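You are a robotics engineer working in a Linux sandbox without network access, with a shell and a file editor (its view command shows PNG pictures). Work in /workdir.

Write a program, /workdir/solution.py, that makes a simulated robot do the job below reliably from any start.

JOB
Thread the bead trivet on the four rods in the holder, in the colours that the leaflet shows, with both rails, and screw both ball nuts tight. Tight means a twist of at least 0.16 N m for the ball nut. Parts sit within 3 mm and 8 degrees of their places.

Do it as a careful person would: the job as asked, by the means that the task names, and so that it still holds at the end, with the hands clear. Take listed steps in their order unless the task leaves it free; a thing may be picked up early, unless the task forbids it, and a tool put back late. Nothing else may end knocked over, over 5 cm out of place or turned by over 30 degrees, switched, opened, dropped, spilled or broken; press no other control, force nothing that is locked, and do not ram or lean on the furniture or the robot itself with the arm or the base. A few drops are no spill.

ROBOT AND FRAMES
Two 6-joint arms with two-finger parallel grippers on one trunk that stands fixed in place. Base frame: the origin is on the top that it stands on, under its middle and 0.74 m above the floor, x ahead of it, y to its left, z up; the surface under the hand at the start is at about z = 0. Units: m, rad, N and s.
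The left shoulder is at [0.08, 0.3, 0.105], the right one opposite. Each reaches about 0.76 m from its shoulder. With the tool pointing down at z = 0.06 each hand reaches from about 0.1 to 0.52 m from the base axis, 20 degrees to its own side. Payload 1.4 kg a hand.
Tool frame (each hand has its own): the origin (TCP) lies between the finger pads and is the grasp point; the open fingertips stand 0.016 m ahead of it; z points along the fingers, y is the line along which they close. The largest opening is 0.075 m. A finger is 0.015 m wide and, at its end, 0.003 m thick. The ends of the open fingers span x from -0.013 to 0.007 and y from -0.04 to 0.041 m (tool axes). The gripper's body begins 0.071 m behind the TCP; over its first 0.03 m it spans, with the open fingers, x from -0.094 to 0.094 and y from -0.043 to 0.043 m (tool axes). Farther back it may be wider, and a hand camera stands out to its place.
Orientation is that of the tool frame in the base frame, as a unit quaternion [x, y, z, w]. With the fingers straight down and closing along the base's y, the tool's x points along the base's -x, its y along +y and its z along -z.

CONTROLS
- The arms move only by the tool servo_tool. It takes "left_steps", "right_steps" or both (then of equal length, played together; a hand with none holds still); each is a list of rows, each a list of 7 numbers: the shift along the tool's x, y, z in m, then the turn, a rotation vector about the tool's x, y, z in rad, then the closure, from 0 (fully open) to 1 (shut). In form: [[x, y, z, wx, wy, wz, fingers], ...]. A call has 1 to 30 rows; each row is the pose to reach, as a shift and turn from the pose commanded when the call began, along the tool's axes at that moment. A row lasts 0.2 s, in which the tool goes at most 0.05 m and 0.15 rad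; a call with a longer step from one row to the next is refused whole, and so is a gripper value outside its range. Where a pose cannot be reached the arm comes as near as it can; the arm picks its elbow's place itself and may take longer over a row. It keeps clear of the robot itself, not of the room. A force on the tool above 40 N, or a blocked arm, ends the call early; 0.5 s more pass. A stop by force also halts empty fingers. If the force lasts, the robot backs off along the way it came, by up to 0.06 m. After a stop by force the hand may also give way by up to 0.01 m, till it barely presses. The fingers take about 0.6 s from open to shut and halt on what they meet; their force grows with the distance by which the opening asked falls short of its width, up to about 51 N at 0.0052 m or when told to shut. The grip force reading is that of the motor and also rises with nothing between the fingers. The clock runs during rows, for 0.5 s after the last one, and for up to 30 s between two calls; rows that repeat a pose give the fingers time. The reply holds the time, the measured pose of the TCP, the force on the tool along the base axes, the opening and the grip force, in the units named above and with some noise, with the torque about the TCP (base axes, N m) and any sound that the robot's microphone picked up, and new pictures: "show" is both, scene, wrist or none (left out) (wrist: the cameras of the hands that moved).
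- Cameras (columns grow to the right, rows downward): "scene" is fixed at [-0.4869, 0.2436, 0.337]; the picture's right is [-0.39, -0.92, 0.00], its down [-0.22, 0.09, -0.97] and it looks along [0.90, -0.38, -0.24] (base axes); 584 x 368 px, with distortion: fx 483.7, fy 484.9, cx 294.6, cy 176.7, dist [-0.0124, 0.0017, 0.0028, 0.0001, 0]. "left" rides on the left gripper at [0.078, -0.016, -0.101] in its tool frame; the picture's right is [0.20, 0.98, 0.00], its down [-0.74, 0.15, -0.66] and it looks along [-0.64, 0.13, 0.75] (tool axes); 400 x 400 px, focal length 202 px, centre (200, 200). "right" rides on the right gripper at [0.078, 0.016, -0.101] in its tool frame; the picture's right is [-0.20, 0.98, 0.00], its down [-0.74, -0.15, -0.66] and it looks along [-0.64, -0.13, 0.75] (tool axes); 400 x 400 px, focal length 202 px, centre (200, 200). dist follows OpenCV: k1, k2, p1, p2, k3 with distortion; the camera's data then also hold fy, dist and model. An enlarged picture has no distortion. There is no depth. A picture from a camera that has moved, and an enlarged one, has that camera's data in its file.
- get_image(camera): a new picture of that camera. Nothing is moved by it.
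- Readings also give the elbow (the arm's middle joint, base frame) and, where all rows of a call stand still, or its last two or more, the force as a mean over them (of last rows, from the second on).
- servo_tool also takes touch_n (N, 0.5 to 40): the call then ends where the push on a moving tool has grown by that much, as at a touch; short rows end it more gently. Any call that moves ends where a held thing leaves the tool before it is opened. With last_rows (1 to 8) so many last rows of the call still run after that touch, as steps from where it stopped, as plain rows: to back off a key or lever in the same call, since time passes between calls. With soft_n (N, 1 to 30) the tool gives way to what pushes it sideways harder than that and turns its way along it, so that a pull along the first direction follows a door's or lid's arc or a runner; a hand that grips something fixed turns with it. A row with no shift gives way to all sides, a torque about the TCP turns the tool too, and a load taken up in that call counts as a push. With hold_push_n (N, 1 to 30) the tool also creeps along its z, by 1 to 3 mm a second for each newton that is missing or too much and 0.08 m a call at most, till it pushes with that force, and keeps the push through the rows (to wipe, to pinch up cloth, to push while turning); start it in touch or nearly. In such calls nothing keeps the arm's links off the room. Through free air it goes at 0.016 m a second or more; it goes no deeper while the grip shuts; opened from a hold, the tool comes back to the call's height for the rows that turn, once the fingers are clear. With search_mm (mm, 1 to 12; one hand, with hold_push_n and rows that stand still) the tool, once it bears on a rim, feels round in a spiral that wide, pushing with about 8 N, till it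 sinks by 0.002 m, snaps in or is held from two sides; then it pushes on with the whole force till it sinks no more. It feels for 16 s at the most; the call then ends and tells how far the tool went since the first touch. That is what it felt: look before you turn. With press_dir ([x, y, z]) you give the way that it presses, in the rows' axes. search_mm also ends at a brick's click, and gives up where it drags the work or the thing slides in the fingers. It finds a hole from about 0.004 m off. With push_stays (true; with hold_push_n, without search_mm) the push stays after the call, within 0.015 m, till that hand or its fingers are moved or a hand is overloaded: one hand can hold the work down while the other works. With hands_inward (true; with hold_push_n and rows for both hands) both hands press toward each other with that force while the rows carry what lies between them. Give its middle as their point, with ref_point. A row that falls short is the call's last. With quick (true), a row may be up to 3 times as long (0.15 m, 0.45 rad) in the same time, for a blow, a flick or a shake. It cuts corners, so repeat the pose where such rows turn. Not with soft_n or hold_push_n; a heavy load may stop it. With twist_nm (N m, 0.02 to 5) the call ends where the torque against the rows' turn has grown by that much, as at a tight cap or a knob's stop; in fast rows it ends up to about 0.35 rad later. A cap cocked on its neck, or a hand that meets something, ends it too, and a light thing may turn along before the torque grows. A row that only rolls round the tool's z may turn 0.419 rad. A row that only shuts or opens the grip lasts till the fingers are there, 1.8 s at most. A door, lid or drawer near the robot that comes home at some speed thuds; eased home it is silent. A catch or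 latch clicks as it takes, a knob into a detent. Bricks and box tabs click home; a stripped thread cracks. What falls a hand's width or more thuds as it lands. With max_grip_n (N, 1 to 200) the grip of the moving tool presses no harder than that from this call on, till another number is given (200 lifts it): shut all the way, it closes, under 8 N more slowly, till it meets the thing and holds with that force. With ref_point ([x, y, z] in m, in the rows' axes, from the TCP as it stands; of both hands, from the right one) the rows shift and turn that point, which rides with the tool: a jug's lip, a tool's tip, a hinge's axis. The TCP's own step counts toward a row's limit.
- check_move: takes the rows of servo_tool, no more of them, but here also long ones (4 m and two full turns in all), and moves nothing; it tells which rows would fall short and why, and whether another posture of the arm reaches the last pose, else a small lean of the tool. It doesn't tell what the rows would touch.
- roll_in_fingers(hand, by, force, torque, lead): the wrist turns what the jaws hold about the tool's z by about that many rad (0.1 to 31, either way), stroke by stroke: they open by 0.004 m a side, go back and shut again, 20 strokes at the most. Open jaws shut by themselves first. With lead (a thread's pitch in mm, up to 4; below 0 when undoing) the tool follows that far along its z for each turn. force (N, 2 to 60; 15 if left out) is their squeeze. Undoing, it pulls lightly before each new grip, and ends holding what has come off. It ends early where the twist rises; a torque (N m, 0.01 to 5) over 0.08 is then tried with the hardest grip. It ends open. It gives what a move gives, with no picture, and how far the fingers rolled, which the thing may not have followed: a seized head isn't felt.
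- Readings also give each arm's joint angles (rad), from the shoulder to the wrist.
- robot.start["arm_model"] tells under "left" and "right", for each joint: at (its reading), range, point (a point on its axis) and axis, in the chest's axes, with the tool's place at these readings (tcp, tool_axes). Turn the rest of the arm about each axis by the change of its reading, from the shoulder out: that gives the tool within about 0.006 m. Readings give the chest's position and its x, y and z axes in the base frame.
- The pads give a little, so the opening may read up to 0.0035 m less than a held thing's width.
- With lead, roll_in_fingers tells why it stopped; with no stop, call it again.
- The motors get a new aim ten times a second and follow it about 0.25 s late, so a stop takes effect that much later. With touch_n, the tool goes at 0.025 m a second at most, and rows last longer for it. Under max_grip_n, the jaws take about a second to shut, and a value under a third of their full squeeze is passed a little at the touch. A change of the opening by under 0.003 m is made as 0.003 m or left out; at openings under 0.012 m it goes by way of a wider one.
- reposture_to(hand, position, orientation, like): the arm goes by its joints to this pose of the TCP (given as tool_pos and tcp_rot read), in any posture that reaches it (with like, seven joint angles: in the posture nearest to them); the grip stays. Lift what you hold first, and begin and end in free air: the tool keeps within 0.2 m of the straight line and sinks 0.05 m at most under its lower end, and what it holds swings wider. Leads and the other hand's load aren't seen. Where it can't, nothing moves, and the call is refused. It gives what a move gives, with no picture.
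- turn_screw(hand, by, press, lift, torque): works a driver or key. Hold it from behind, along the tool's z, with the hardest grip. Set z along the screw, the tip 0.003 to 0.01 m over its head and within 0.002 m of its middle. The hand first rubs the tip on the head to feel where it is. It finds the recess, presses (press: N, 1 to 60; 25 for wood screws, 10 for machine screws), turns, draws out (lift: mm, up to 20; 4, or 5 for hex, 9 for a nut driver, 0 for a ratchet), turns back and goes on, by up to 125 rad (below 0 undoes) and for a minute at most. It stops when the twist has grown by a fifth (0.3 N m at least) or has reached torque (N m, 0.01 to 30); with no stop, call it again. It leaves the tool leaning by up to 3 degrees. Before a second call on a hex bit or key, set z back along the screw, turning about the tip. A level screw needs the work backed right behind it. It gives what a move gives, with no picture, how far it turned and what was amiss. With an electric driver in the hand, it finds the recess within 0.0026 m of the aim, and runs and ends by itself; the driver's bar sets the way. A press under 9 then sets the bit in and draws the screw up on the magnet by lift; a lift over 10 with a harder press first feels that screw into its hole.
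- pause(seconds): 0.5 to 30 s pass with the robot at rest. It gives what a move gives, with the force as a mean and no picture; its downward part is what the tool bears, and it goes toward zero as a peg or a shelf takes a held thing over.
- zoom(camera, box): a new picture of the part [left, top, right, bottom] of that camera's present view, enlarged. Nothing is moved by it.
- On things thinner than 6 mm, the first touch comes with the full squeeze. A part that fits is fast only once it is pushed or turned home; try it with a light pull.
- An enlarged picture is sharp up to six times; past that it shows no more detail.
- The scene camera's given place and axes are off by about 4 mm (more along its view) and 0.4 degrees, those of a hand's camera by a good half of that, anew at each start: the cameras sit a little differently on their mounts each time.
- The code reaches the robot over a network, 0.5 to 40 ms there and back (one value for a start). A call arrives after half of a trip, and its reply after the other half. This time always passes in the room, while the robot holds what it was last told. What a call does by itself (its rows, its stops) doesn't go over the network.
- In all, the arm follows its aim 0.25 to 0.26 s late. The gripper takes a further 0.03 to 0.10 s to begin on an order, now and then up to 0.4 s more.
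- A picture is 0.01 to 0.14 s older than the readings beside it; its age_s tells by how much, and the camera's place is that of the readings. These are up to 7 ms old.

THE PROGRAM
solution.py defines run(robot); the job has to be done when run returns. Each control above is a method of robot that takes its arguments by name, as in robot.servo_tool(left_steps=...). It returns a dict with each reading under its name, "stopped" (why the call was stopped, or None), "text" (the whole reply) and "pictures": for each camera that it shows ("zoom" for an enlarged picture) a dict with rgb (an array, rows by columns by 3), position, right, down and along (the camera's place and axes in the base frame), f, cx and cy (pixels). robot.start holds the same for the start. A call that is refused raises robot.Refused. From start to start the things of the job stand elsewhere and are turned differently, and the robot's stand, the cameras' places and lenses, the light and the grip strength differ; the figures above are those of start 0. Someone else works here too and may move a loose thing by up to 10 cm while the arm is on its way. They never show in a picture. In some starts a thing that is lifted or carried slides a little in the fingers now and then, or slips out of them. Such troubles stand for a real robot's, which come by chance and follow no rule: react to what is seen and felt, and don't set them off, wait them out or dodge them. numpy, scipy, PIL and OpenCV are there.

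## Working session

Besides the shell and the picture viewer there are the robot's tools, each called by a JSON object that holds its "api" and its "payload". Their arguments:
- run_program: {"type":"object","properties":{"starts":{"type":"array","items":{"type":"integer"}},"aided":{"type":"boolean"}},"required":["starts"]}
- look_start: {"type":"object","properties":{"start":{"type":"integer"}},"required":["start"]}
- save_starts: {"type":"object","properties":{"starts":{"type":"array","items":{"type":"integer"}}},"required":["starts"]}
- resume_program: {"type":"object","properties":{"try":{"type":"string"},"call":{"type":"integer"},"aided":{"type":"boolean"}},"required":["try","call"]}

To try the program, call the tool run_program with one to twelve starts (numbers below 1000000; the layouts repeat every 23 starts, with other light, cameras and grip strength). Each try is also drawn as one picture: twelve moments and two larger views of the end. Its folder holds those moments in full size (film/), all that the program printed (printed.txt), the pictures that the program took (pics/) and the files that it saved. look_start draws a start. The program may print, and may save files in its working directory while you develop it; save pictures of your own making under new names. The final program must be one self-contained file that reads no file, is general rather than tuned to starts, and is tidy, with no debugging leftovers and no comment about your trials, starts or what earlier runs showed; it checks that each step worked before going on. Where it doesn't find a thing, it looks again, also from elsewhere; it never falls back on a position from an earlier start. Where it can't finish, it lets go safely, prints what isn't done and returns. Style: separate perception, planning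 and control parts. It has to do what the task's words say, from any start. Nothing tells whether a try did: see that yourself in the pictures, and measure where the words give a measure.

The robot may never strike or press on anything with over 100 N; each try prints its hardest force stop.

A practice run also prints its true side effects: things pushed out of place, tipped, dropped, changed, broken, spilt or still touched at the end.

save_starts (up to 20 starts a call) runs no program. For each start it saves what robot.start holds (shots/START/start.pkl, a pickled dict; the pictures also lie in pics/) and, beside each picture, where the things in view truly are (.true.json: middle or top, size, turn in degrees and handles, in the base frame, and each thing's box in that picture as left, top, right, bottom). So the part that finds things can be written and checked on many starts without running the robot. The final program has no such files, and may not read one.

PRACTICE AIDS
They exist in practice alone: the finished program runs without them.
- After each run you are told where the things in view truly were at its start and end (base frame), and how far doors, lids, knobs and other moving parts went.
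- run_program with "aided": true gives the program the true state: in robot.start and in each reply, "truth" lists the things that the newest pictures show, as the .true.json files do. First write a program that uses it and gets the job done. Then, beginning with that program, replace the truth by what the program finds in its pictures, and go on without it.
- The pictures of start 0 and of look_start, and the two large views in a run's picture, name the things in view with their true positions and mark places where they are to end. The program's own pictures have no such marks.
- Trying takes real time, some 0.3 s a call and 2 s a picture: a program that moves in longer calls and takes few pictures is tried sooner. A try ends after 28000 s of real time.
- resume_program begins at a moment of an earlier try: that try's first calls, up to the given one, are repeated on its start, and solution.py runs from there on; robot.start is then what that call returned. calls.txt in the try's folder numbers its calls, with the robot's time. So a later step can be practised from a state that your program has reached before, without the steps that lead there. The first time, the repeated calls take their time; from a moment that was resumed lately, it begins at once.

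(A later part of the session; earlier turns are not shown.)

```bash
cd /workdir && cat src/15_shapes* src/17_scene* src/20_view* src/22_balls*
```

```text
# ======================================================================================
# Shapes of the parts and of the gripper
# ======================================================================================

COLOURS = ("pink", "purple", "teal", "cream")
BEAD_RADIUS, BEAD_HEIGHT, BEAD_STRETCH = 0.0125, 0.022, 1.023
NUT_RADIUS, NUT_DEPTH, NUT_STRETCH = 0.013, 0.0112, 1.052
THREAD_LEAD = 0.001
RAIL = np.array([0.1178, 0.018, 0.014])
TRAY_HEIGHT = 0.004
PLATE = np.array([0.1893, 0.0695, 0.0094])
PLATE_FOOT, SCREW, SCREW_RADIUS = 0.002, np.array([0.0838, 0.0, 0.0119]), 0.004
SOCKET = np.array([0.143, 0.043, 0.024])
ROD_RADIUS, TIP_RADIUS, RAIL_HOLE, PITCH = 0.003, 0.0019, 0.0036, 0.02655
ROD_TIPS = np.c_[(np.arange(4) - 1.5) * PITCH, np.zeros(4), [0.1476, 0.1381, 0.1381, 0.1476]]
SHEET, SHEET_SLOPE, SHEET_STAND = (0.420, 0.297), np.radians(60), 0.2
FULL_OPENING, FINGERTIP = 0.075, np.array([0.0061, 0.0017, 0.0149])


def corners(low, high):
    return np.array(np.meshgrid(*zip(low, high), indexing="ij")).reshape(3, -1).T


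def ring(count):
    angles = np.arange(count) * 2 * np.pi / count
    return np.stack([np.cos(angles), np.sin(angles)], -1)


def finger(sign, opening):
    """Corners of one finger in the tool frame."""
    sections = [(0.016, -0.007, 0.003), (-0.013, -0.024, 0.007), (-0.060, -0.064, 0.025)]
    return np.array([[x, sign * (opening / 2 + y), z]
                     for z, back, thickness in sections for x in (back, 0.007) for y in (0.0, thickness)])


def gripper_pieces(opening):
    """Convex pieces of the gripper in the tool frame: both fingers and the palm."""
    half = max(0.043, opening / 2 + 0.027)
    return [finger(-1, opening), finger(1, opening),
            corners([-0.094, -half, -0.095], [0.007, half, -0.061])]


def on_sheet(across, up):
    """Points of the leaflet's sheet, measured from its lower left corner, in the leaflet's frame."""
    across, up = np.broadcast_arrays(across, up)
    return np.stack([across - SHEET[0] / 2, up * np.cos(SHEET_SLOPE), up * np.sin(SHEET_SLOPE)], -1)


def leaflet_corners():
    sheet = on_sheet([0, SHEET[0], 0, SHEET[0]], [0, 0, SHEET[1], SHEET[1]])
    return np.vstack([sheet, sheet[:2] + [0, SHEET_STAND, 0]])


def box_corners(size, floor=0.0):
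    return corners([-size[0] / 2, -size[1] / 2, floor], [size[0] / 2, size[1] / 2, floor + size[2]])


# ---------------------------------------------------------------- what stands on the table

@dataclass(eq=False)
class Part:
    """A bead, nut or rail; its frame lies in the middle of its underside."""
    kind: str
    pose: np.ndarray

    @property
    def place(self):
        return self.pose[:3, 3]

    @property
    def middle(self):
        return carry(self.pose, middle_of(self.kind))

    @property
    def upright(self):
        return self.pose[2, 2] > 0.8


def middle_of(kind):
    return np.array([0, 0, {"rail": RAIL[2] / 2, "nut": NUT_DEPTH}.get(kind, BEAD_HEIGHT / 2)])


def height_of(kind):
    return {"rail": RAIL[2], "nut": NUT_DEPTH + NUT_RADIUS * NUT_STRETCH}.get(kind, BEAD_HEIGHT)


def width_of(kind):
    return {"rail": RAIL[1], "nut": 2 * NUT_RADIUS}.get(kind, 2 * BEAD_RADIUS)


def stretch_of(kind):
    return NUT_STRETCH if kind == "nut" else BEAD_STRETCH


@dataclass
class Scene:
    holder: np.ndarray
    leaflet: np.ndarray
    loose: list
    bare: np.ndarray = None
    threaded: list = field(default_factory=list)
    dropped: set = field(default_factory=set)

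    def tops(self):
        """Height of the stack on each rod."""
        return np.array([SOCKET[2] + sum(height_of(kind) for kind, rods in self.threaded if rod in rods)
                         for rod in range(4)])

    def stack(self):
        """The threaded parts in the holder's frame."""
        tops, parts = np.full(4, SOCKET[2]), []
        for kind, rods in self.threaded:
            parts.append(Part(kind, frame(None, [ROD_TIPS[rods, 0].mean(), 0, tops[rods].max()])))
            tops[rods] += height_of(kind)
        return parts


# ======================================================================================
# Perception
# ======================================================================================

class Calibration:
    """Where an arm's tool and camera truly are, given what its joints read.

    The values are an offset for each joint, a twist of the tool and a shift of the arm's foot."""

    SPREAD = np.r_[0.02, 0.015, 0.02, np.full(3, 0.05), np.full(3, 0.006), np.full(3, 0.001), 0.008, 0.005, 0.003]

    def __init__(self, chain, mount):
        self.chain, self.nominal_mount, self.mount = chain, mount, mount
        self.values = np.zeros(len(self.SPREAD))

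    def tool(self, q, values=None):
        v = self.values if values is None else values
        return shifted(nudged(self.chain.forward(q + v[:6]), v[6:12]), v[12:])

    def camera(self, q, values=None):
        return self.tool(q, values) @ self.mount

    def joints(self, pose):
        """The joint readings at which the tool truly has this pose."""
        v = self.values
        return self.chain.solve(shifted(pose, -v[12:]) @ inverse(nudged(np.eye(4), v[6:12]))) - v[:6]


def camera_pose(picture):
    axes = np.column_stack([picture["right"], picture["down"], picture["along"]])
    return frame(Rotation.from_matrix(axes).as_matrix(), picture["position"])


def tint(rgb):
    """Two numbers that tell a colour whatever its shade: red over green and blue over green."""
    return np.log((rgb[..., [0, 2]] + 0.04) / (rgb[..., 1:2] + 0.04))


class View:
    """One picture of a hand camera, with the pose from which it was taken."""

    def __init__(self, picture, calibration, opening):
        self.calibration = calibration
        self.focal, self.middle = picture["f"], np.array([picture["cx"], picture["cy"]])
        self.joints = calibration.chain.solve(camera_pose(picture) @ inverse(calibration.nominal_mount))
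        self.pose, self.opening = calibration.camera(self.joints), opening
        self.rgb = picture["rgb"].astype(np.float32) / 255
        self.lab = cv2.cvtColor(self.rgb, cv2.COLOR_RGB2Lab) * np.float32([0.5, 1, 1])
        self.size = np.array(self.rgb.shape[1::-1])
        self.clear = np.ones(self.rgb.shape[:2], np.uint8)
        for piece in gripper_pieces(opening):
            self.cover(self.clear, carry(inverse(calibration.mount), piece), 0.012)

    @cached_property
    def surfaces(self):
        """How much each pixel looks like wood, like the table and like paper."""
        red, blue = np.moveaxis(tint(cv2.GaussianBlur(self.rgb, (0, 0), 0.7)), -1, 0)
        wood = np.clip((red - 0.3 * blue - 0.13) / 0.1, 0, 1) * (blue < 0.08)
        green = np.clip((-0.5 * (red + blue) - 0.03) / 0.04, 0, 1) * np.clip((0.1 - red) / 0.06, 0, 1)
        paper = (1 - wood) * (1 - green) * np.clip((self.rgb[..., 1] - 0.25) / 0.15, 0, 1)
        return np.dstack([wood, green * (1 - wood), paper]).astype(np.float32)

    def hide(self, points):
        """Takes what a convex body of the base frame covers out of the usable picture."""
        self.cover(self.clear, carry(inverse(self.pose), points))

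    def cover(self, mask, points, margin=0.0):
        """Blanks the outline of a convex body, given in the camera's frame, in a mask."""
        points = points[points[:, 2] > 0.005]
        if len(points) > 2:
            hull = cv2.convexHull(np.round(self.pixels(points) - 0.5).astype(np.int32))
            cv2.fillConvexPoly(mask, hull, 0)
            if margin:
                cv2.polylines(mask, [hull], True, 0, int(2 * margin * self.focal) + 1)

    def rays(self, pixels):
        flat = (np.asarray(pixels) - self.middle) / self.focal
        return unit(np.concatenate([flat, np.ones(flat.shape[:-1] + (1,))], -1))

    def pixels(self, points):
        """Where points of the camera's frame appear."""
        return points[..., :2] / np.maximum(points[..., 2:], 1e-4) * self.focal + self.middle

    def project(self, points):
        """Where points of the base frame appear."""
        return self.pixels(carry(inverse(self.pose), points))

    def ground(self, rays, height):
        """Where rays meet a level plane, and how far away."""
        rays = rays @ self.pose[:3, :3].T
        distance = (height - self.pose[2, 3]) / np.minimum(rays[..., 2], -1e-3)
        return self.pose[:3, 3] + rays * distance[..., None], distance

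    def sample(self, image, pixels, border=cv2.BORDER_REPLICATE):
        flat = (pixels.reshape(-1, 2) - 0.5).astype(np.float32)
        padded = np.resize(flat, (len(flat) // 1024 + 1, 1024, 2))
        values = cv2.remap(image, padded, None, cv2.INTER_LINEAR, borderMode=border)
        return values.reshape((-1,) + image.shape[2:])[:len(flat)].reshape(pixels.shape[:-1] + image.shape[2:])

    def shows(self, pixels):
        return self.sample(self.clear, pixels, cv2.BORDER_CONSTANT) > 0

    def grid(self, step):
        return np.stack(np.meshgrid(*(np.arange(step / 2, n, step) for n in self.size)), -1)


def crest(profiles, middle, reach):
    """Offset from the middle and height of each profile's highest point within reach of it."""
    window = profiles[:, middle - reach:middle + reach + 1]
    peak = np.clip(window.argmax(1), 1, 2 * reach - 1)
    before, top, after = (window[np.arange(len(window)), peak + k] for k in (-1, 0, 1))
    fine = np.clip((after - before) / np.maximum(2 * (2 * top - before - after), 1e-9), -1, 1)
    return peak - reach + fine, top


# ---------------------------------------------------------------- beads and ball nuts

BEARINGS, SIZES = 64, np.linspace(0.4, 1.6, 97)
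LOOKS = [("pink", [0.88, 0.3, -0.35], [0.11, 0.09, 0.12]), ("purple", [0.35, 0.6, -0.47], [0.09, 0.12, 0.12]),
         ("teal", [-0.75, 0.0, -0.25], [0.16, 0.06, 0.12]), ("nut", [0.33, -0.28, -0.42], [0.08, 0.07, 0.07]),
         ("cream", [0.07, -0.22, -0.06], [0.05, 0.07, 0.06]), ("cream", [0.13, -0.31, -0.22], [0.04, 0.045, 0.06]),
         ("", [0.3, -0.52, -0.17], [0.06, 0.08, 0.08])]


@dataclass(eq=False)
class Ball:
    """The round outline of a bead or nut in one view."""
    view: View
    ray: np.ndarray
    angle: float
    support: float
    kind: str

    @property
    def radius(self):
        return NUT_RADIUS if self.kind == "nut" else BEAD_RADIUS

    @property
    def height(self):
        return NUT_DEPTH if self.kind == "nut" else TRAY_HEIGHT + BEAD_HEIGHT / 2

    @property
    def local(self):
        """The middle in the camera's frame, as the outline's size gives it."""
        return self.ray * self.radius / np.sin(self.angle)

    @property
    def place(self):
        """The middle in the base frame, if the ball lies on the table or on a tray."""
        return self.view.ground(self.ray, self.height)[0]

    @property
    def distance(self):
        return self.view.ground(self.ray, self.height)[1]

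    @property
    def excess(self):
        """How much larger the outline is than that of such a ball lying there, as a share."""
        return np.sin(self.angle) * self.distance / self.radius - 1


def cone(ray, angles, count):
    """Directions round rays: an axis of `count` bearings, then one for the angles."""
    first = unit(np.cross(ray, [0.0, 1.0, 0.0]))
    across = ring(count) @ np.stack([first, np.cross(ray, first)], -2)
    angles = np.asarray(angles)[..., None, :, None]
    return np.cos(angles) * ray[..., None, None, :] + np.sin(angles) * across[..., None, :], across


def outline_edges(view, ray, angle):
    """Edge strength round a guessed outline by bearing and size, and how far each bearing counts."""
    directions, across = cone(ray, angle * SIZES, BEARINGS)
    pixels = view.pixels(directions)
    colours = view.sample(view.lab, pixels)
    blur, modes = (0.6, max(1.2, 40 / (view.focal * angle)), 0), ("wrap", "nearest", "nearest")
    radial, around = (np.linalg.norm(ndimage.gaussian_filter(colours, blur, order, mode=modes), axis=2)
                      for order in ((0, 1, 0), (1, 0, 0)))
    radial, around = radial / (SIZES[1] - SIZES[0]), around * BEARINGS / (2 * np.pi)
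    lit = np.clip(1.2 + 2.5 * across @ view.pose[2, :3], 0.1, 1.0)
    return radial, around, lit, view.shows(pixels[:, len(SIZES) // 2]), across


def fit_outline(view, ray, angle, reach=0.36, growth=0.2):
    """Fits a ball's outline near a guessed one; its lit upper side counts most."""
    design, bearings = np.c_[ring(BEARINGS), np.ones(BEARINGS)], np.arange(BEARINGS)
    for spread in ((reach, growth), (0.09, 0.06), None, None):
        radial, around, lit, seen, across = outline_edges(view, ray, angle)
        if (lit * seen).sum() < 12:
            return None
        if spread:
            shifts, sizes = np.linspace(-1, 1, 15) * spread[0], 1 + np.linspace(-1, 1, 11) * spread[1]
            tries = np.array(np.meshgrid(shifts, shifts, sizes)).reshape(3, -1).T
            votes = np.sqrt(np.maximum(radial - 1.5 * around, 0)) * (lit * seen)[:, None]
            cells = np.clip(np.round((tries @ design.T - SIZES[0]) / (SIZES[1] - SIZES[0])), 0, len(SIZES) - 1)
            answer = tries[votes[bearings, cells.astype(int)].sum(1).argmax()]
        else:
            offsets, strength = crest(radial, len(SIZES) // 2, 8)
            sizes = 1 + offsets * (SIZES[1] - SIZES[0])
            trust = lit * seen * np.minimum(strength / np.percentile(strength[seen], 70), 1.0)
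            answer = np.array([0.0, 0.0, 1.0])
            for scale in (0.04, 0.03, 0.02, 0.02):
                weights = trust / (1 + ((sizes - design @ answer) / scale) ** 2)
                answer = np.linalg.lstsq(design * weights[:, None], sizes * weights, rcond=None)[0]
        ray = unit(ray + angle * (answer[0] * across[0] + answer[1] * across[BEARINGS // 4]))
        angle = angle * np.clip(answer[2], 0.7, 1.3)
    fitting = np.abs(sizes - design @ answer) < 0.025 + 0.25 / (angle * view.focal)
    fitting &= around[:, len(SIZES) // 2] < 0.3 * strength
    support = (fitting * lit * seen).sum() / max((lit * seen).sum(), 0.7 * lit.sum())
    return Ball(view, ray, angle, support, name_colour(ball_colour(view, ray, angle)))


def name_colour(rgb, dimness=1.0):
    """The kind of part that has this colour, or "" if none has; with dimness, its brightness counts less."""
    look = np.r_[tint(rgb), 0.3 * np.log(rgb[1] + 0.04)]
    gap, kind = min((np.linalg.norm((look - usual) / spread / [1, 1, dimness]), kind) for kind, usual, spread in LOOKS)
    return kind if gap < 4.5 else ""


def ball_colour(view, ray, angle):
    pixels = view.pixels(cone(ray, angle * np.array([0.35, 0.55, 0.75]), 16)[0]).reshape(-1, 2)
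    seen = view.shows(pixels)
    return np.median(view.sample(view.rgb, pixels[seen] if seen.sum() > 8 else pixels), 0)


def find_balls(view, scales=(0.85, 1.0, 1.18)):
    """Outlines of everything in the view that looks like a ball of a bead's size on the table."""
    step = max(2, int(view.focal / 130))
    grid = view.grid(step)
    rays = view.rays(grid)
    distance = view.ground(rays, BEAD_RADIUS)[1]
    likely = (distance < 0.75) & view.shows(grid)
    smooth = cv2.GaussianBlur(view.lab, (0, 0), 0.4 * step)
    scores = np.zeros((len(scales),) + likely.shape)
    for score, scale in zip(scores, scales):
        angles = (scale * BEAD_RADIUS / distance[likely])[:, None] * [0.65, 1.35]
        colours = view.sample(smooth, view.pixels(cone(rays[likely], angles, 12)[0]))
        inside = np.median(colours[:, :, 0], 1, keepdims=True)
        contrast = np.sort(np.linalg.norm(colours[:, :, 1] - inside, axis=2), 1)
        mottle = np.sort(np.linalg.norm(colours[:, :, 0] - inside, axis=2), 1)
        score[likely] = contrast[:, 1:5].mean(1) - mottle[:, 6:9].mean(1)
    best = scores.max(0)
    peaks = np.argwhere((best == ndimage.maximum_filter(best, 7)) & (best > 2.0))
    balls = []
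    for row, column in sorted(map(tuple, peaks), key=lambda at: -best[at])[:40]:
        angle = scales[scores[:, row, column].argmax()] * BEAD_RADIUS / distance[row, column]
        ray = rays[row, column]
        if name_colour(ball_colour(view, ray, angle)) and all(angle_between(ray, b.ray) > angle for b in balls):
            ball = fit_outline(view, ray, angle)
            if ball and ball.kind and ball.support > 0.62:
                balls.append(ball)
    return balls
```

```bash
cd /workdir && cat src/29_looks* src/44_plans* src/40_space*; cat tmp/d8.py
```

```text
# ---------------------------------------------------------------- parts and holder from close by

CELL = 0.01


def outline(kind, pose, view):
    """Points round a part as the view shows it."""
    if kind == "rail":
        return carry(pose, box_corners(RAIL + 0.001, -0.0005))
    return carry(pose, ball_edges(kind, carry(inverse(pose), view.pose[:3, 3]), 24)[:, :3])


def fit_part(views, kind, pose, shift, turn=(0.0, 0.0, 0.0)):
    """The pose of a part that lies within about that shift and, for a rail, that turn of a guess."""
    spread = np.r_[np.multiply(turn, kind == "rail"), np.broadcast_to(shift, 3)]
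    return fit_edges(views, partial(part_edges, kind), pose, spread)


def measure_part(view, kind, pose, shift, turn=0.02):
    """A part's pose near a guess, sought more widely if need be; None if the view does not show it."""
    fit = fit_part([view], kind, pose, shift, np.multiply(turn, [1.0, 1.5, 1.0]))
    if fit.support < 0.7:
        wider = fit_part([view], kind, pose, 2 * shift, np.multiply(turn, [3.0, 6.0, 3.0]))
        fit = wider if wider.support > fit.support + 0.1 else fit
    note("  part sup %.2f n %d" % (fit.support, fit.count), "moved", gap_between(pose, fit.pose) * 1e3)
    return fit.pose if fit.support > 0.45 else None


def refind_rail(view, pose):
    """The rail that the view shows best, first sought where it was; None if it shows none."""
    guesses = [pose] + [found for _, found in RAIL_PATTERN.search(view, 2, 0.4)]
    fits = [fit_part([view], "rail", guess, 0.005, (0.01, 0.01, 0.06)) for guess in guesses]
    near = [fit for fit in fits if fit.support > 0.6 and np.linalg.norm(gap_between(fit.pose, pose)[:3]) < 0.035]
    best = max(near or fits, key=lambda fit: fit.support)
    fits = [best] + [fit_part([view], "rail", best.pose @ frame(None, [shift, 0, 0]), 0.003, (0.01, 0.01, 0.02))
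                     for shift in (-PITCH, PITCH)]
    best = max(fits, key=lambda fit: fit.support)
    note("  rail fits", [(round(f.support, 2), f.count) for f in fits])
    return max(turned("rail", best.pose), key=lambda p: p[:3, 0] @ pose[:3, 0]) if best.support > 0.6 else None


def lies_loose(ball, scene):
    """Whether an outline is that of a ball on the table, and not of one in the leaflet or on the rods."""
    place, eye = carry(inverse(scene.holder), [ball.place, ball.view.pose[:3, 3]])
    stacked = behind_box(place[None], (eye - place)[None], box_corners([SOCKET[0], 0.03, scene.tops().max()]))[0]
    return abs(ball.excess) < 0.15 and not stacked and ball.view.shows(ball.view.pixels(ball.ray))


def fit_holder(views, scene, doubt):
    """The holder's pose in the views; doubt is how far the rods' tips may be from where they were last seen."""
    spread = np.diag(np.r_[np.full(3, 1.5 * doubt + 0.002), np.full(3, doubt)])
    spread[3:, :3] = np.cross(ROD_TIPS.mean(0), spread[:3, :3].T).T
    return fit_edges(views, partial(holder_edges, scene.stack()), scene.holder, spread)


def colour_share(view, scene):
    """What share of the last threaded bead's place shows its colour; None if the place is out of sight."""
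    *others, bead = scene.stack()
    eye = carry(inverse(scene.holder), view.pose[:3, 3])
    normals = DIRECTIONS[::10]
    normals = normals[(normals @ unit(eye - bead.middle) > 0.5) & (np.abs(normals[:, 2]) < 0.8)]
    points = bead.middle + BEAD_RADIUS * normals
    pixels = view.project(carry(scene.holder, points[~hidden(others, points, eye)]))
    pixels = pixels[view.shows(pixels)]
    if len(pixels) < 15:
        return None
    return np.mean([name_colour(rgb, dimness=2.0) == bead.kind for rgb in view.sample(view.rgb, pixels)])


def shows_threaded(view, scene):
    """Whether the view shows the last threaded part on its rods; None if it does not tell."""
    last = scene.stack()[-1]
    if last.kind in COLOURS:
        share = colour_share(view, scene)
        note("  share", share)
        return None if share is None else share > 0.15
    rise = 0.006 if last.kind == "nut" else 0.0
    fit = fit_part([view], last.kind, scene.holder @ shifted(last.pose, rise * UP), 0.003, (0.01, 0.02, 0.01))
    note("  seen %.2f %d" % (fit.support, fit.count), gap_between(scene.holder @ last.pose, fit.pose) * 1e3)
    return None if fit.count < 25 else fit.support > 0.3


def bare_table(views):
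    """The cells of the table round which the views show nothing but table."""
    axes = np.arange(0.0, 0.7, CELL), np.arange(-0.7, 0.7, CELL)
    cells = np.stack(np.meshgrid(*axes, [0.0], indexing="ij"), -1)[:, :, 0]
    green, total = np.zeros((2,) + cells.shape[:2])
    for view in views:
        pixels = view.project(cells)
        weight = view.shows(pixels) / np.linalg.norm(cells - view.pose[:3, 3], axis=-1) ** 4
        green, total = green + weight * view.sample(view.surfaces, pixels)[..., TABLE], total + weight
    return cells[ndimage.distance_transform_edt(green > 0.6 * total) > 3][:, :2]


# ---------------------------------------------------------------- which arm takes which part where

@dataclass
class Move:
    """One carry of a part: onto its rods if it is direct, else to a better place on the table."""
    arm: object
    part: Part
    take: Option
    direct: bool
    cost: float


@dataclass
class Stroke:
    """The clockwise arc through which an arm can turn a nut: the grip, and the first and last heading."""
    arm: object
    hold: np.ndarray
    first: float
    last: float
    cost: float

    @property
    def middle(self):
        return (self.first + self.last) / 2

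    def tool(self, nut, yaw):
        return nut @ frame(about(2, yaw)) @ inverse(self.hold)

    def arc(self, nut, start, end, step):
        """Poses of the tool round a nut from one heading to another."""
        return self.tool(nut, np.linspace(start, end, int(abs(end - start) / step) + 3)[1:])

    def reached(self, nut, tool):
        """The heading at which a tool stands."""
        return self.middle + wrap(heading((inverse(nut) @ tool @ self.hold)[:3, 0]) - self.middle)


def assembly_steps(colours):
    """Every part with its rods, in the order in which they go on."""
    beads, rail = [(colour, [k % 4]) for k, colour in enumerate(colours)], [("rail", [0, 1, 2, 3])]
    return beads[:8] + rail + beads[8:] + rail + [("nut", [0]), ("nut", [3])]


def ways_onto(spaces, scene, kind, rods):
    """For each arm and grip, the best way of bringing such a part onto the rods."""
    direct = [grip for grip in grips(kind) if grip.direct]
    return {arm: cheapest_by(lambda o: o.grip, rod_options(space([]), scene.holder, kind, rods, direct))
            for arm, space in spaces.items()}


def direct_moves(spaces, parts, onto):
    return [Move(arm, part, take, True, take.cost + onto[arm][take.grip].cost)
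            for arm, space in spaces.items() for part in parts if part.upright
            for take in table_options(space([part]), part.kind, stances(part), list(onto[arm]))]


def free_spots(scene, kind, without=None):
    """Poses on the bare table in which such a part would lie well clear of everything else."""
    cells = scene.bare[(np.round(scene.bare / CELL) % 3 == 0).all(1)]
    yaws = np.radians(np.arange(0, 180, 20)) if kind == "rail" else np.zeros(1)
    poses = level_frame(cells[:, :1], cells[:, 1:], yaws).reshape(-1, 4, 4)
    half = np.array([RAIL[0] / 2 if kind == "rail" else 0.0, 0, 0])
    spine = carry(poses, np.linspace(-half, half, 7))[..., :2]
    others = [moved(p.pose, part_spheres(p.kind))[:, :2] for p in scene.loose if p is not without]
    on_bare = cKDTree(scene.bare).query(spine)[0].max(1) < CELL
    return poses[on_bare & (cKDTree(np.vstack(others + [[[9.0, 9.0]]])).query(spine)[0].min(1) > 0.055)]


def handy_spots(spaces, scene, kind, onto, without=None):
    """Free spots from which such a part can be brought onto its rods, each with the cost of that."""
    spots, handy = free_spots(scene, kind, without), {}
    poses = turned(kind, spots)
    for arm, space in spaces.items():
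        choices = sorted(onto[arm], key=lambda grip: onto[arm][grip].cost)[:3]
        for option in table_options(space([without]), kind, poses, choices):
            key, cost = spot_key(kind, option.part), option.cost + onto[arm][option.grip].cost
            if key not in handy or cost < handy[key][0]:
                handy[key] = cost, option.part
    return dict(sorted(handy.items(), key=lambda item: item[1][0])[:150 if kind == "rail" else 40])


def spot_key(kind, pose):
    along = pose[:2, 0] * (kind == "rail")
    return tuple(np.round(np.r_[pose[:2, 3], np.abs(along), np.prod(along)], 3))


def put_options(space, kind, handy, choices):
    """Ways to set a held part down on handy spots, with the cost of going on from there."""
    options = table_options(space, kind, turned(kind, [pose for _, pose in handy.values()]), choices, held=True)
    for option in options:
        option.cost += handy[spot_key(kind, option.part)][0] - option.grip.cost
    return options


def relay_moves(spaces, scene, parts, onto):
    """Moves to places on the table from which a part can then be brought onto its rods."""
    moves = []
    for part in parts:
        handy = handy_spots(spaces, scene, part.kind, onto, part)
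        for arm, space in spaces.items():
            choices = grips(part.kind) if part.upright else righting_grips(part.kind)
            takes = cheapest_by(lambda o: o.grip, table_options(space([part]), part.kind, stances(part), choices))
            choices = sorted(takes, key=lambda grip: takes[grip].cost)[:8]
            moves += [Move(arm, part, takes[put.grip], False, takes[put.grip].cost + put.cost)
                      for put in put_options(space([part]), part.kind, handy, choices)]
    return moves


def nut_strokes(spaces, nut):
    """For each arm and some tilts of its hand, the widest arc through which it can turn a seated nut."""
    yaws, strokes = np.radians(np.arange(360, -360, -5)), []
    for (arm, space), tilt in itertools.product(spaces.items(), (15, 20, 25, 30, 35, 40)):
        hold, room = pinched("nut", tilt), space([])
        tools = shifted(nut, 0.005 * UP) @ frame(about(2, yaws)) @ inverse(hold)
        q = room.calibration.joints(np.stack([tools, withdrawn(tools, 0.008)], 1))
        usable = room.calibration.chain.slack(q).min(1) > 0.07
        usable[usable] = room.clearance(q[usable, 0], TURNING_OPENING) > 0.001
        runs, count = ndimage.label(usable)
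        if count:
            arc = yaws[runs == 1 + np.bincount(runs)[1:].argmax()]
            spare = max(len(arc) - 27, 0) // 2
            first, last = arc[spare], arc[-1 - spare]
            if first - last > 0.6:
                strokes.append(Stroke(arm, hold, first, last, 8 / (first - last) + abs(tilt - 20) / 30))
    return strokes


# ======================================================================================
# Planning
# ======================================================================================

def beaded(start, end, radius, spacing):
    """A capsule as a row of spheres (x, y, z, radius)."""
    count = int(np.linalg.norm(np.subtract(end, start)) / spacing) + 2
    return np.c_[np.linspace(start, end, count), np.full(count, radius)]


def moved(pose, spheres):
    return np.c_[carry(pose, spheres[:, :3]), spheres[:, 3]]


def part_spheres(kind):
    if kind == "rail":
        return np.vstack([beaded([-0.052, y, 0.007], [0.052, y, 0.007], 0.0075, 0.007) for y in (-0.002, 0.002)])
    return np.array([[*middle_of(kind), width_of(kind) / 2]])


def holder_spheres():
    rods = [beaded(tip * [1, 1, 0], tip - [0, 0, 0.002], ROD_RADIUS, 0.003) for tip in ROD_TIPS]
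    plate = [beaded([-0.091, y, 0.005], [0.091, y, 0.005], 0.006, 0.007) for y in (-0.029, 0.029)]
    ends = [beaded([x, -0.029, 0.005], [x, 0.029, 0.005], 0.006, 0.007) for x in (-0.091, 0.091)]
    socket = [beaded([-0.064, y, 0.016], [0.064, y, 0.016], 0.009, 0.008) for y in (-0.011, 0.011)]
    return np.vstack(rods + plate + ends + socket)


def link_spheres(calibration, q):
    """Spheres round an arm's elbow, forearm and wrist motors, for an array of postures."""
    points = calibration.chain.skeleton(q + calibration.values[:6])[0] + calibration.values[12:]
    shoulder, elbow, forearm, wrist = np.moveaxis(points, -2, 0)
    outward = unit(np.cross(np.cross(forearm - wrist, forearm - elbow), forearm - wrist))
    links = [shoulder + t * (elbow - shoulder) for t in (0.65, 0.82, 1.0)]
    links += [elbow + t * (forearm - elbow) for t in (0.25, 0.5, 0.75, 1.0)]
    return np.stack(links + [forearm + 0.04 * outward, wrist + 0.045 * outward], -2), 0.042


@lru_cache
def hand_hulls(opening):
    """Corner points and face planes of the gripper's convex pieces, the camera included."""
    motor = corners([-0.075, -0.031, -0.2], [-0.013, 0.031, -0.095])
    camera = np.vstack([corners([0.07, -0.032, -0.125], [0.102, 0.032, -0.095]),
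                        corners([-0.015, -0.025, -0.135], [-0.01, 0.025, -0.1])])
    return [(piece, np.unique(ConvexHull(piece).equations.round(6), axis=0))
            for piece in gripper_pieces(opening) + [motor, camera]]


MAST = np.vstack([[0, 0, 0.025, 0.058], beaded([0, 0, 0.07], [-0.17, 0, 0.47], 0.036, 0.03)])


class Space:
    """What one arm has to keep clear of."""

    def __init__(self, scene, calibration, other, other_joints, without=()):
        self.calibration = calibration
        leaflet = carry(scene.leaflet, leaflet_corners())
        rims = [beaded(leaflet[a], leaflet[b], 0.004, 0.012)
                for a, b in ((0, 1), (0, 2), (1, 3), (2, 3), (2, 4), (3, 5))]
        parts = [moved(p.pose, part_spheres(p.kind)) for p in scene.loose if p not in without]
        parts += [moved(scene.holder @ p.pose, part_spheres(p.kind)) for p in scene.stack()]
        feet = [beaded(foot, foot + 0.11 * UP, 0.055, 0.03)
                for foot in (c.chain.foot + c.values[12:] for c in (calibration, other))]
        links, radius = link_spheres(other, other_joints)
        hand = carry(other.tool(other_joints), np.vstack([piece for piece, _ in hand_hulls(FULL_OPENING)]))
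        self.spheres = np.vstack([moved(scene.holder, holder_spheres()), MAST, *rims, *parts, *feet,
                                  np.c_[links, np.full(len(links), radius)], np.c_[hand, np.full(len(hand), 0.035)]])
        self.easel = ConvexHull(leaflet).equations
        self.back = scene.holder[:3, 1] * np.sign(scene.holder[:3, 1] @ scene.leaflet[:3, 1])
        self.wall = max([(leaflet @ self.back).max()] + [p.place @ self.back + 0.09 for p in scene.loose])

    def clearance(self, q, opening, load=None, floor=0.0, fingertips=0.0):
        """Least distance to anything, per posture; load holds the spheres of a carried part."""
        q = np.reshape(q, (-1, 6))
        return np.concatenate([self.measure(q[k:k + 200], round(opening, 3), load, floor, fingertips)
                               for k in range(0, len(q), 200)] or [np.zeros(0)])

    def measure(self, q, opening, load, floor, fingertips):
        tool, hulls = self.calibration.tool(q), hand_hulls(opening)
        middles, radius = link_spheres(self.calibration, q)
        radii = np.full(middles.shape[1], radius)
        if load is not None:
            middles, radii = np.hstack([middles, carry(tool, load[:, :3])]), np.r_[radii, load[:, 3]]
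        gaps = cdist(middles.reshape(-1, 3), self.spheres[:, :3]) - self.spheres[:, 3]
        least = (gaps.min(1).reshape(len(q), -1) - radii).min(1)

        vertices = np.vstack([piece for piece, _ in hulls])
        points, radii = np.hstack([middles, carry(tool, vertices)]), np.r_[radii, np.zeros(len(vertices))]
        above = points[..., 2] - floor + np.r_[np.zeros(middles.shape[1]), fingertips * (vertices[:, 2] > -0.02)]
        off_easel = (points @ self.easel[:, :3].T + self.easel[:, 3]).max(-1)
        least = np.minimum(least, (np.minimum.reduce([above, off_easel, self.wall - points @ self.back]) - radii).min(1))

        local = carry(inverse(tool), self.spheres[:, :3])
        for piece, planes in hulls:
            reach = np.linalg.norm(piece - piece.mean(0), axis=1).max() + self.spheres[:, 3] + 0.04
            posture, sphere = np.nonzero(((local - piece.mean(0)) ** 2).sum(-1) < reach ** 2)
            gaps = (local[posture, sphere] @ planes[:, :3].T + planes[:, 3]).max(1) - self.spheres[sphere, 3]
            np.minimum.at(least, posture, gaps)
        return np.minimum(least, 0.04)


JOINT_WEIGHTS = np.array([1.0, 1.0, 0.8, 0.5, 0.5, 0.3])
TUCKED = np.array([0.0, -0.35, 1.75, 1.15, np.pi / 2, 0.0])


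def between(start, goal, step):
    count = int(np.ceil(np.abs((goal - start) * JOINT_WEIGHTS).max() / step)) + 1
    return np.linspace(start, goal, max(count, 2))


def find_route(space, start, goal, opening, load=None):
    """Postures through which the arm gets from start to goal with room to spare, or None."""
    def room(q):
        return space.clearance(q, opening, load, floor=0.02)

    ends = np.array([start, goal])
    end_room, end_places = room(ends), space.calibration.tool(ends)[:, :3, 3]

    def free(q, margin):
        away = cdist(space.calibration.tool(q)[:, :3, 3], end_places)
        return room(q) >= np.minimum((end_room - 0.002 + 0.15 * away).min(1), margin)

    if free(between(start, goal, 0.02), 0.024).all():
        return [goal]
    random, chain = np.random.default_rng(0), space.calibration.chain
    for count, margin in ((120, 0.024), (400, 0.024), (400, 0.015)):
        nodes = start + np.clip(random.uniform(-0.4, 1.4, (count, 1)), 0, 1) * (goal - start)
        pull = random.uniform(0, 1, (count, 1)) ** 1.5 * random.uniform(0.3, 1.3, (count, 6)) * [0, 1, 1, 1, 1, 0.5]
        nodes += pull * (TUCKED - nodes) + random.normal(0, 0.2, (count, 6)) * random.uniform(0, 1, (count, 1))
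        nodes = nodes[chain.slack(nodes) > 0.04]
        nodes = np.vstack([ends, nodes[free(nodes, margin)]])
        lengths = cdist(nodes * JOINT_WEIGHTS, nodes * JOINT_WEIGHTS) + 0.08
        lengths[0, 1] = lengths[1, 0] = 0.0
        passed = set()
        for _ in range(4 * count):
            before = dijkstra(lengths, indices=0, return_predecessors=True)[1]
            if before[1] < 0:
                break
            path = [1]
            while path[0]:
                path.insert(0, before[path[0]])
            for a, b in zip(path, path[1:]):
                if (a, b) not in passed and not free(between(nodes[a], nodes[b], 0.02), margin).all():
                    lengths[a, b] = lengths[b, a] = 0.0
                    break
                passed.add((a, b))
            else:
                return list(nodes[path[1:]])
    return None
import sys; sys.path.insert(0,'/workdir/dev')
from lib import *
np.set_printoptions(precision=3,suppress=True)
ims=[]
for run,i,p in (('023_start15',481,(182,142)),('024_start3',503,(212,57)),('024_start3',644,(215,54)),('024_start16',114,(226,-109)),('024_start16',155,(260,-152)),('024_start5',251,(616,-365)),('024_start5',366,(634,-218)),('024_start1',925,(336,20)),('024_start10',183,(171,14)),('024_start13',452,(150,-9)),('024_start1',863,(411,-16)),('024_start16',792,(682,-252))):
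    T=Try('runs/'+run); job=T.job(i); sc=job.cell.scene; v=T.view(i,job); v.hide(carry(sc.leaflet,leaflet_corners()))
    im=bgr(v); im[v.clear==0]//=2; cv2.circle(im,tuple(v.project(np.r_[np.array(p)/1e3,.015]).astype(int)),3,(0,255,255),-1)
    print(run,i,v.joints)
    for b in find_balls(v):
        drawball(im,b,txt='%s %.2f'%(b.kind,b.excess))
        if np.linalg.norm(b.place[:2]-np.array(p)/1e3)<.04: print('   ',b.kind,b.place,b.excess,b.support,lies_loose(b,sc))
    cv2.putText(im,run[4:]+' %d'%i,(5,20),0,.6,(0,0,255),2); ims.append(im)
mont(ims,4,1)
```

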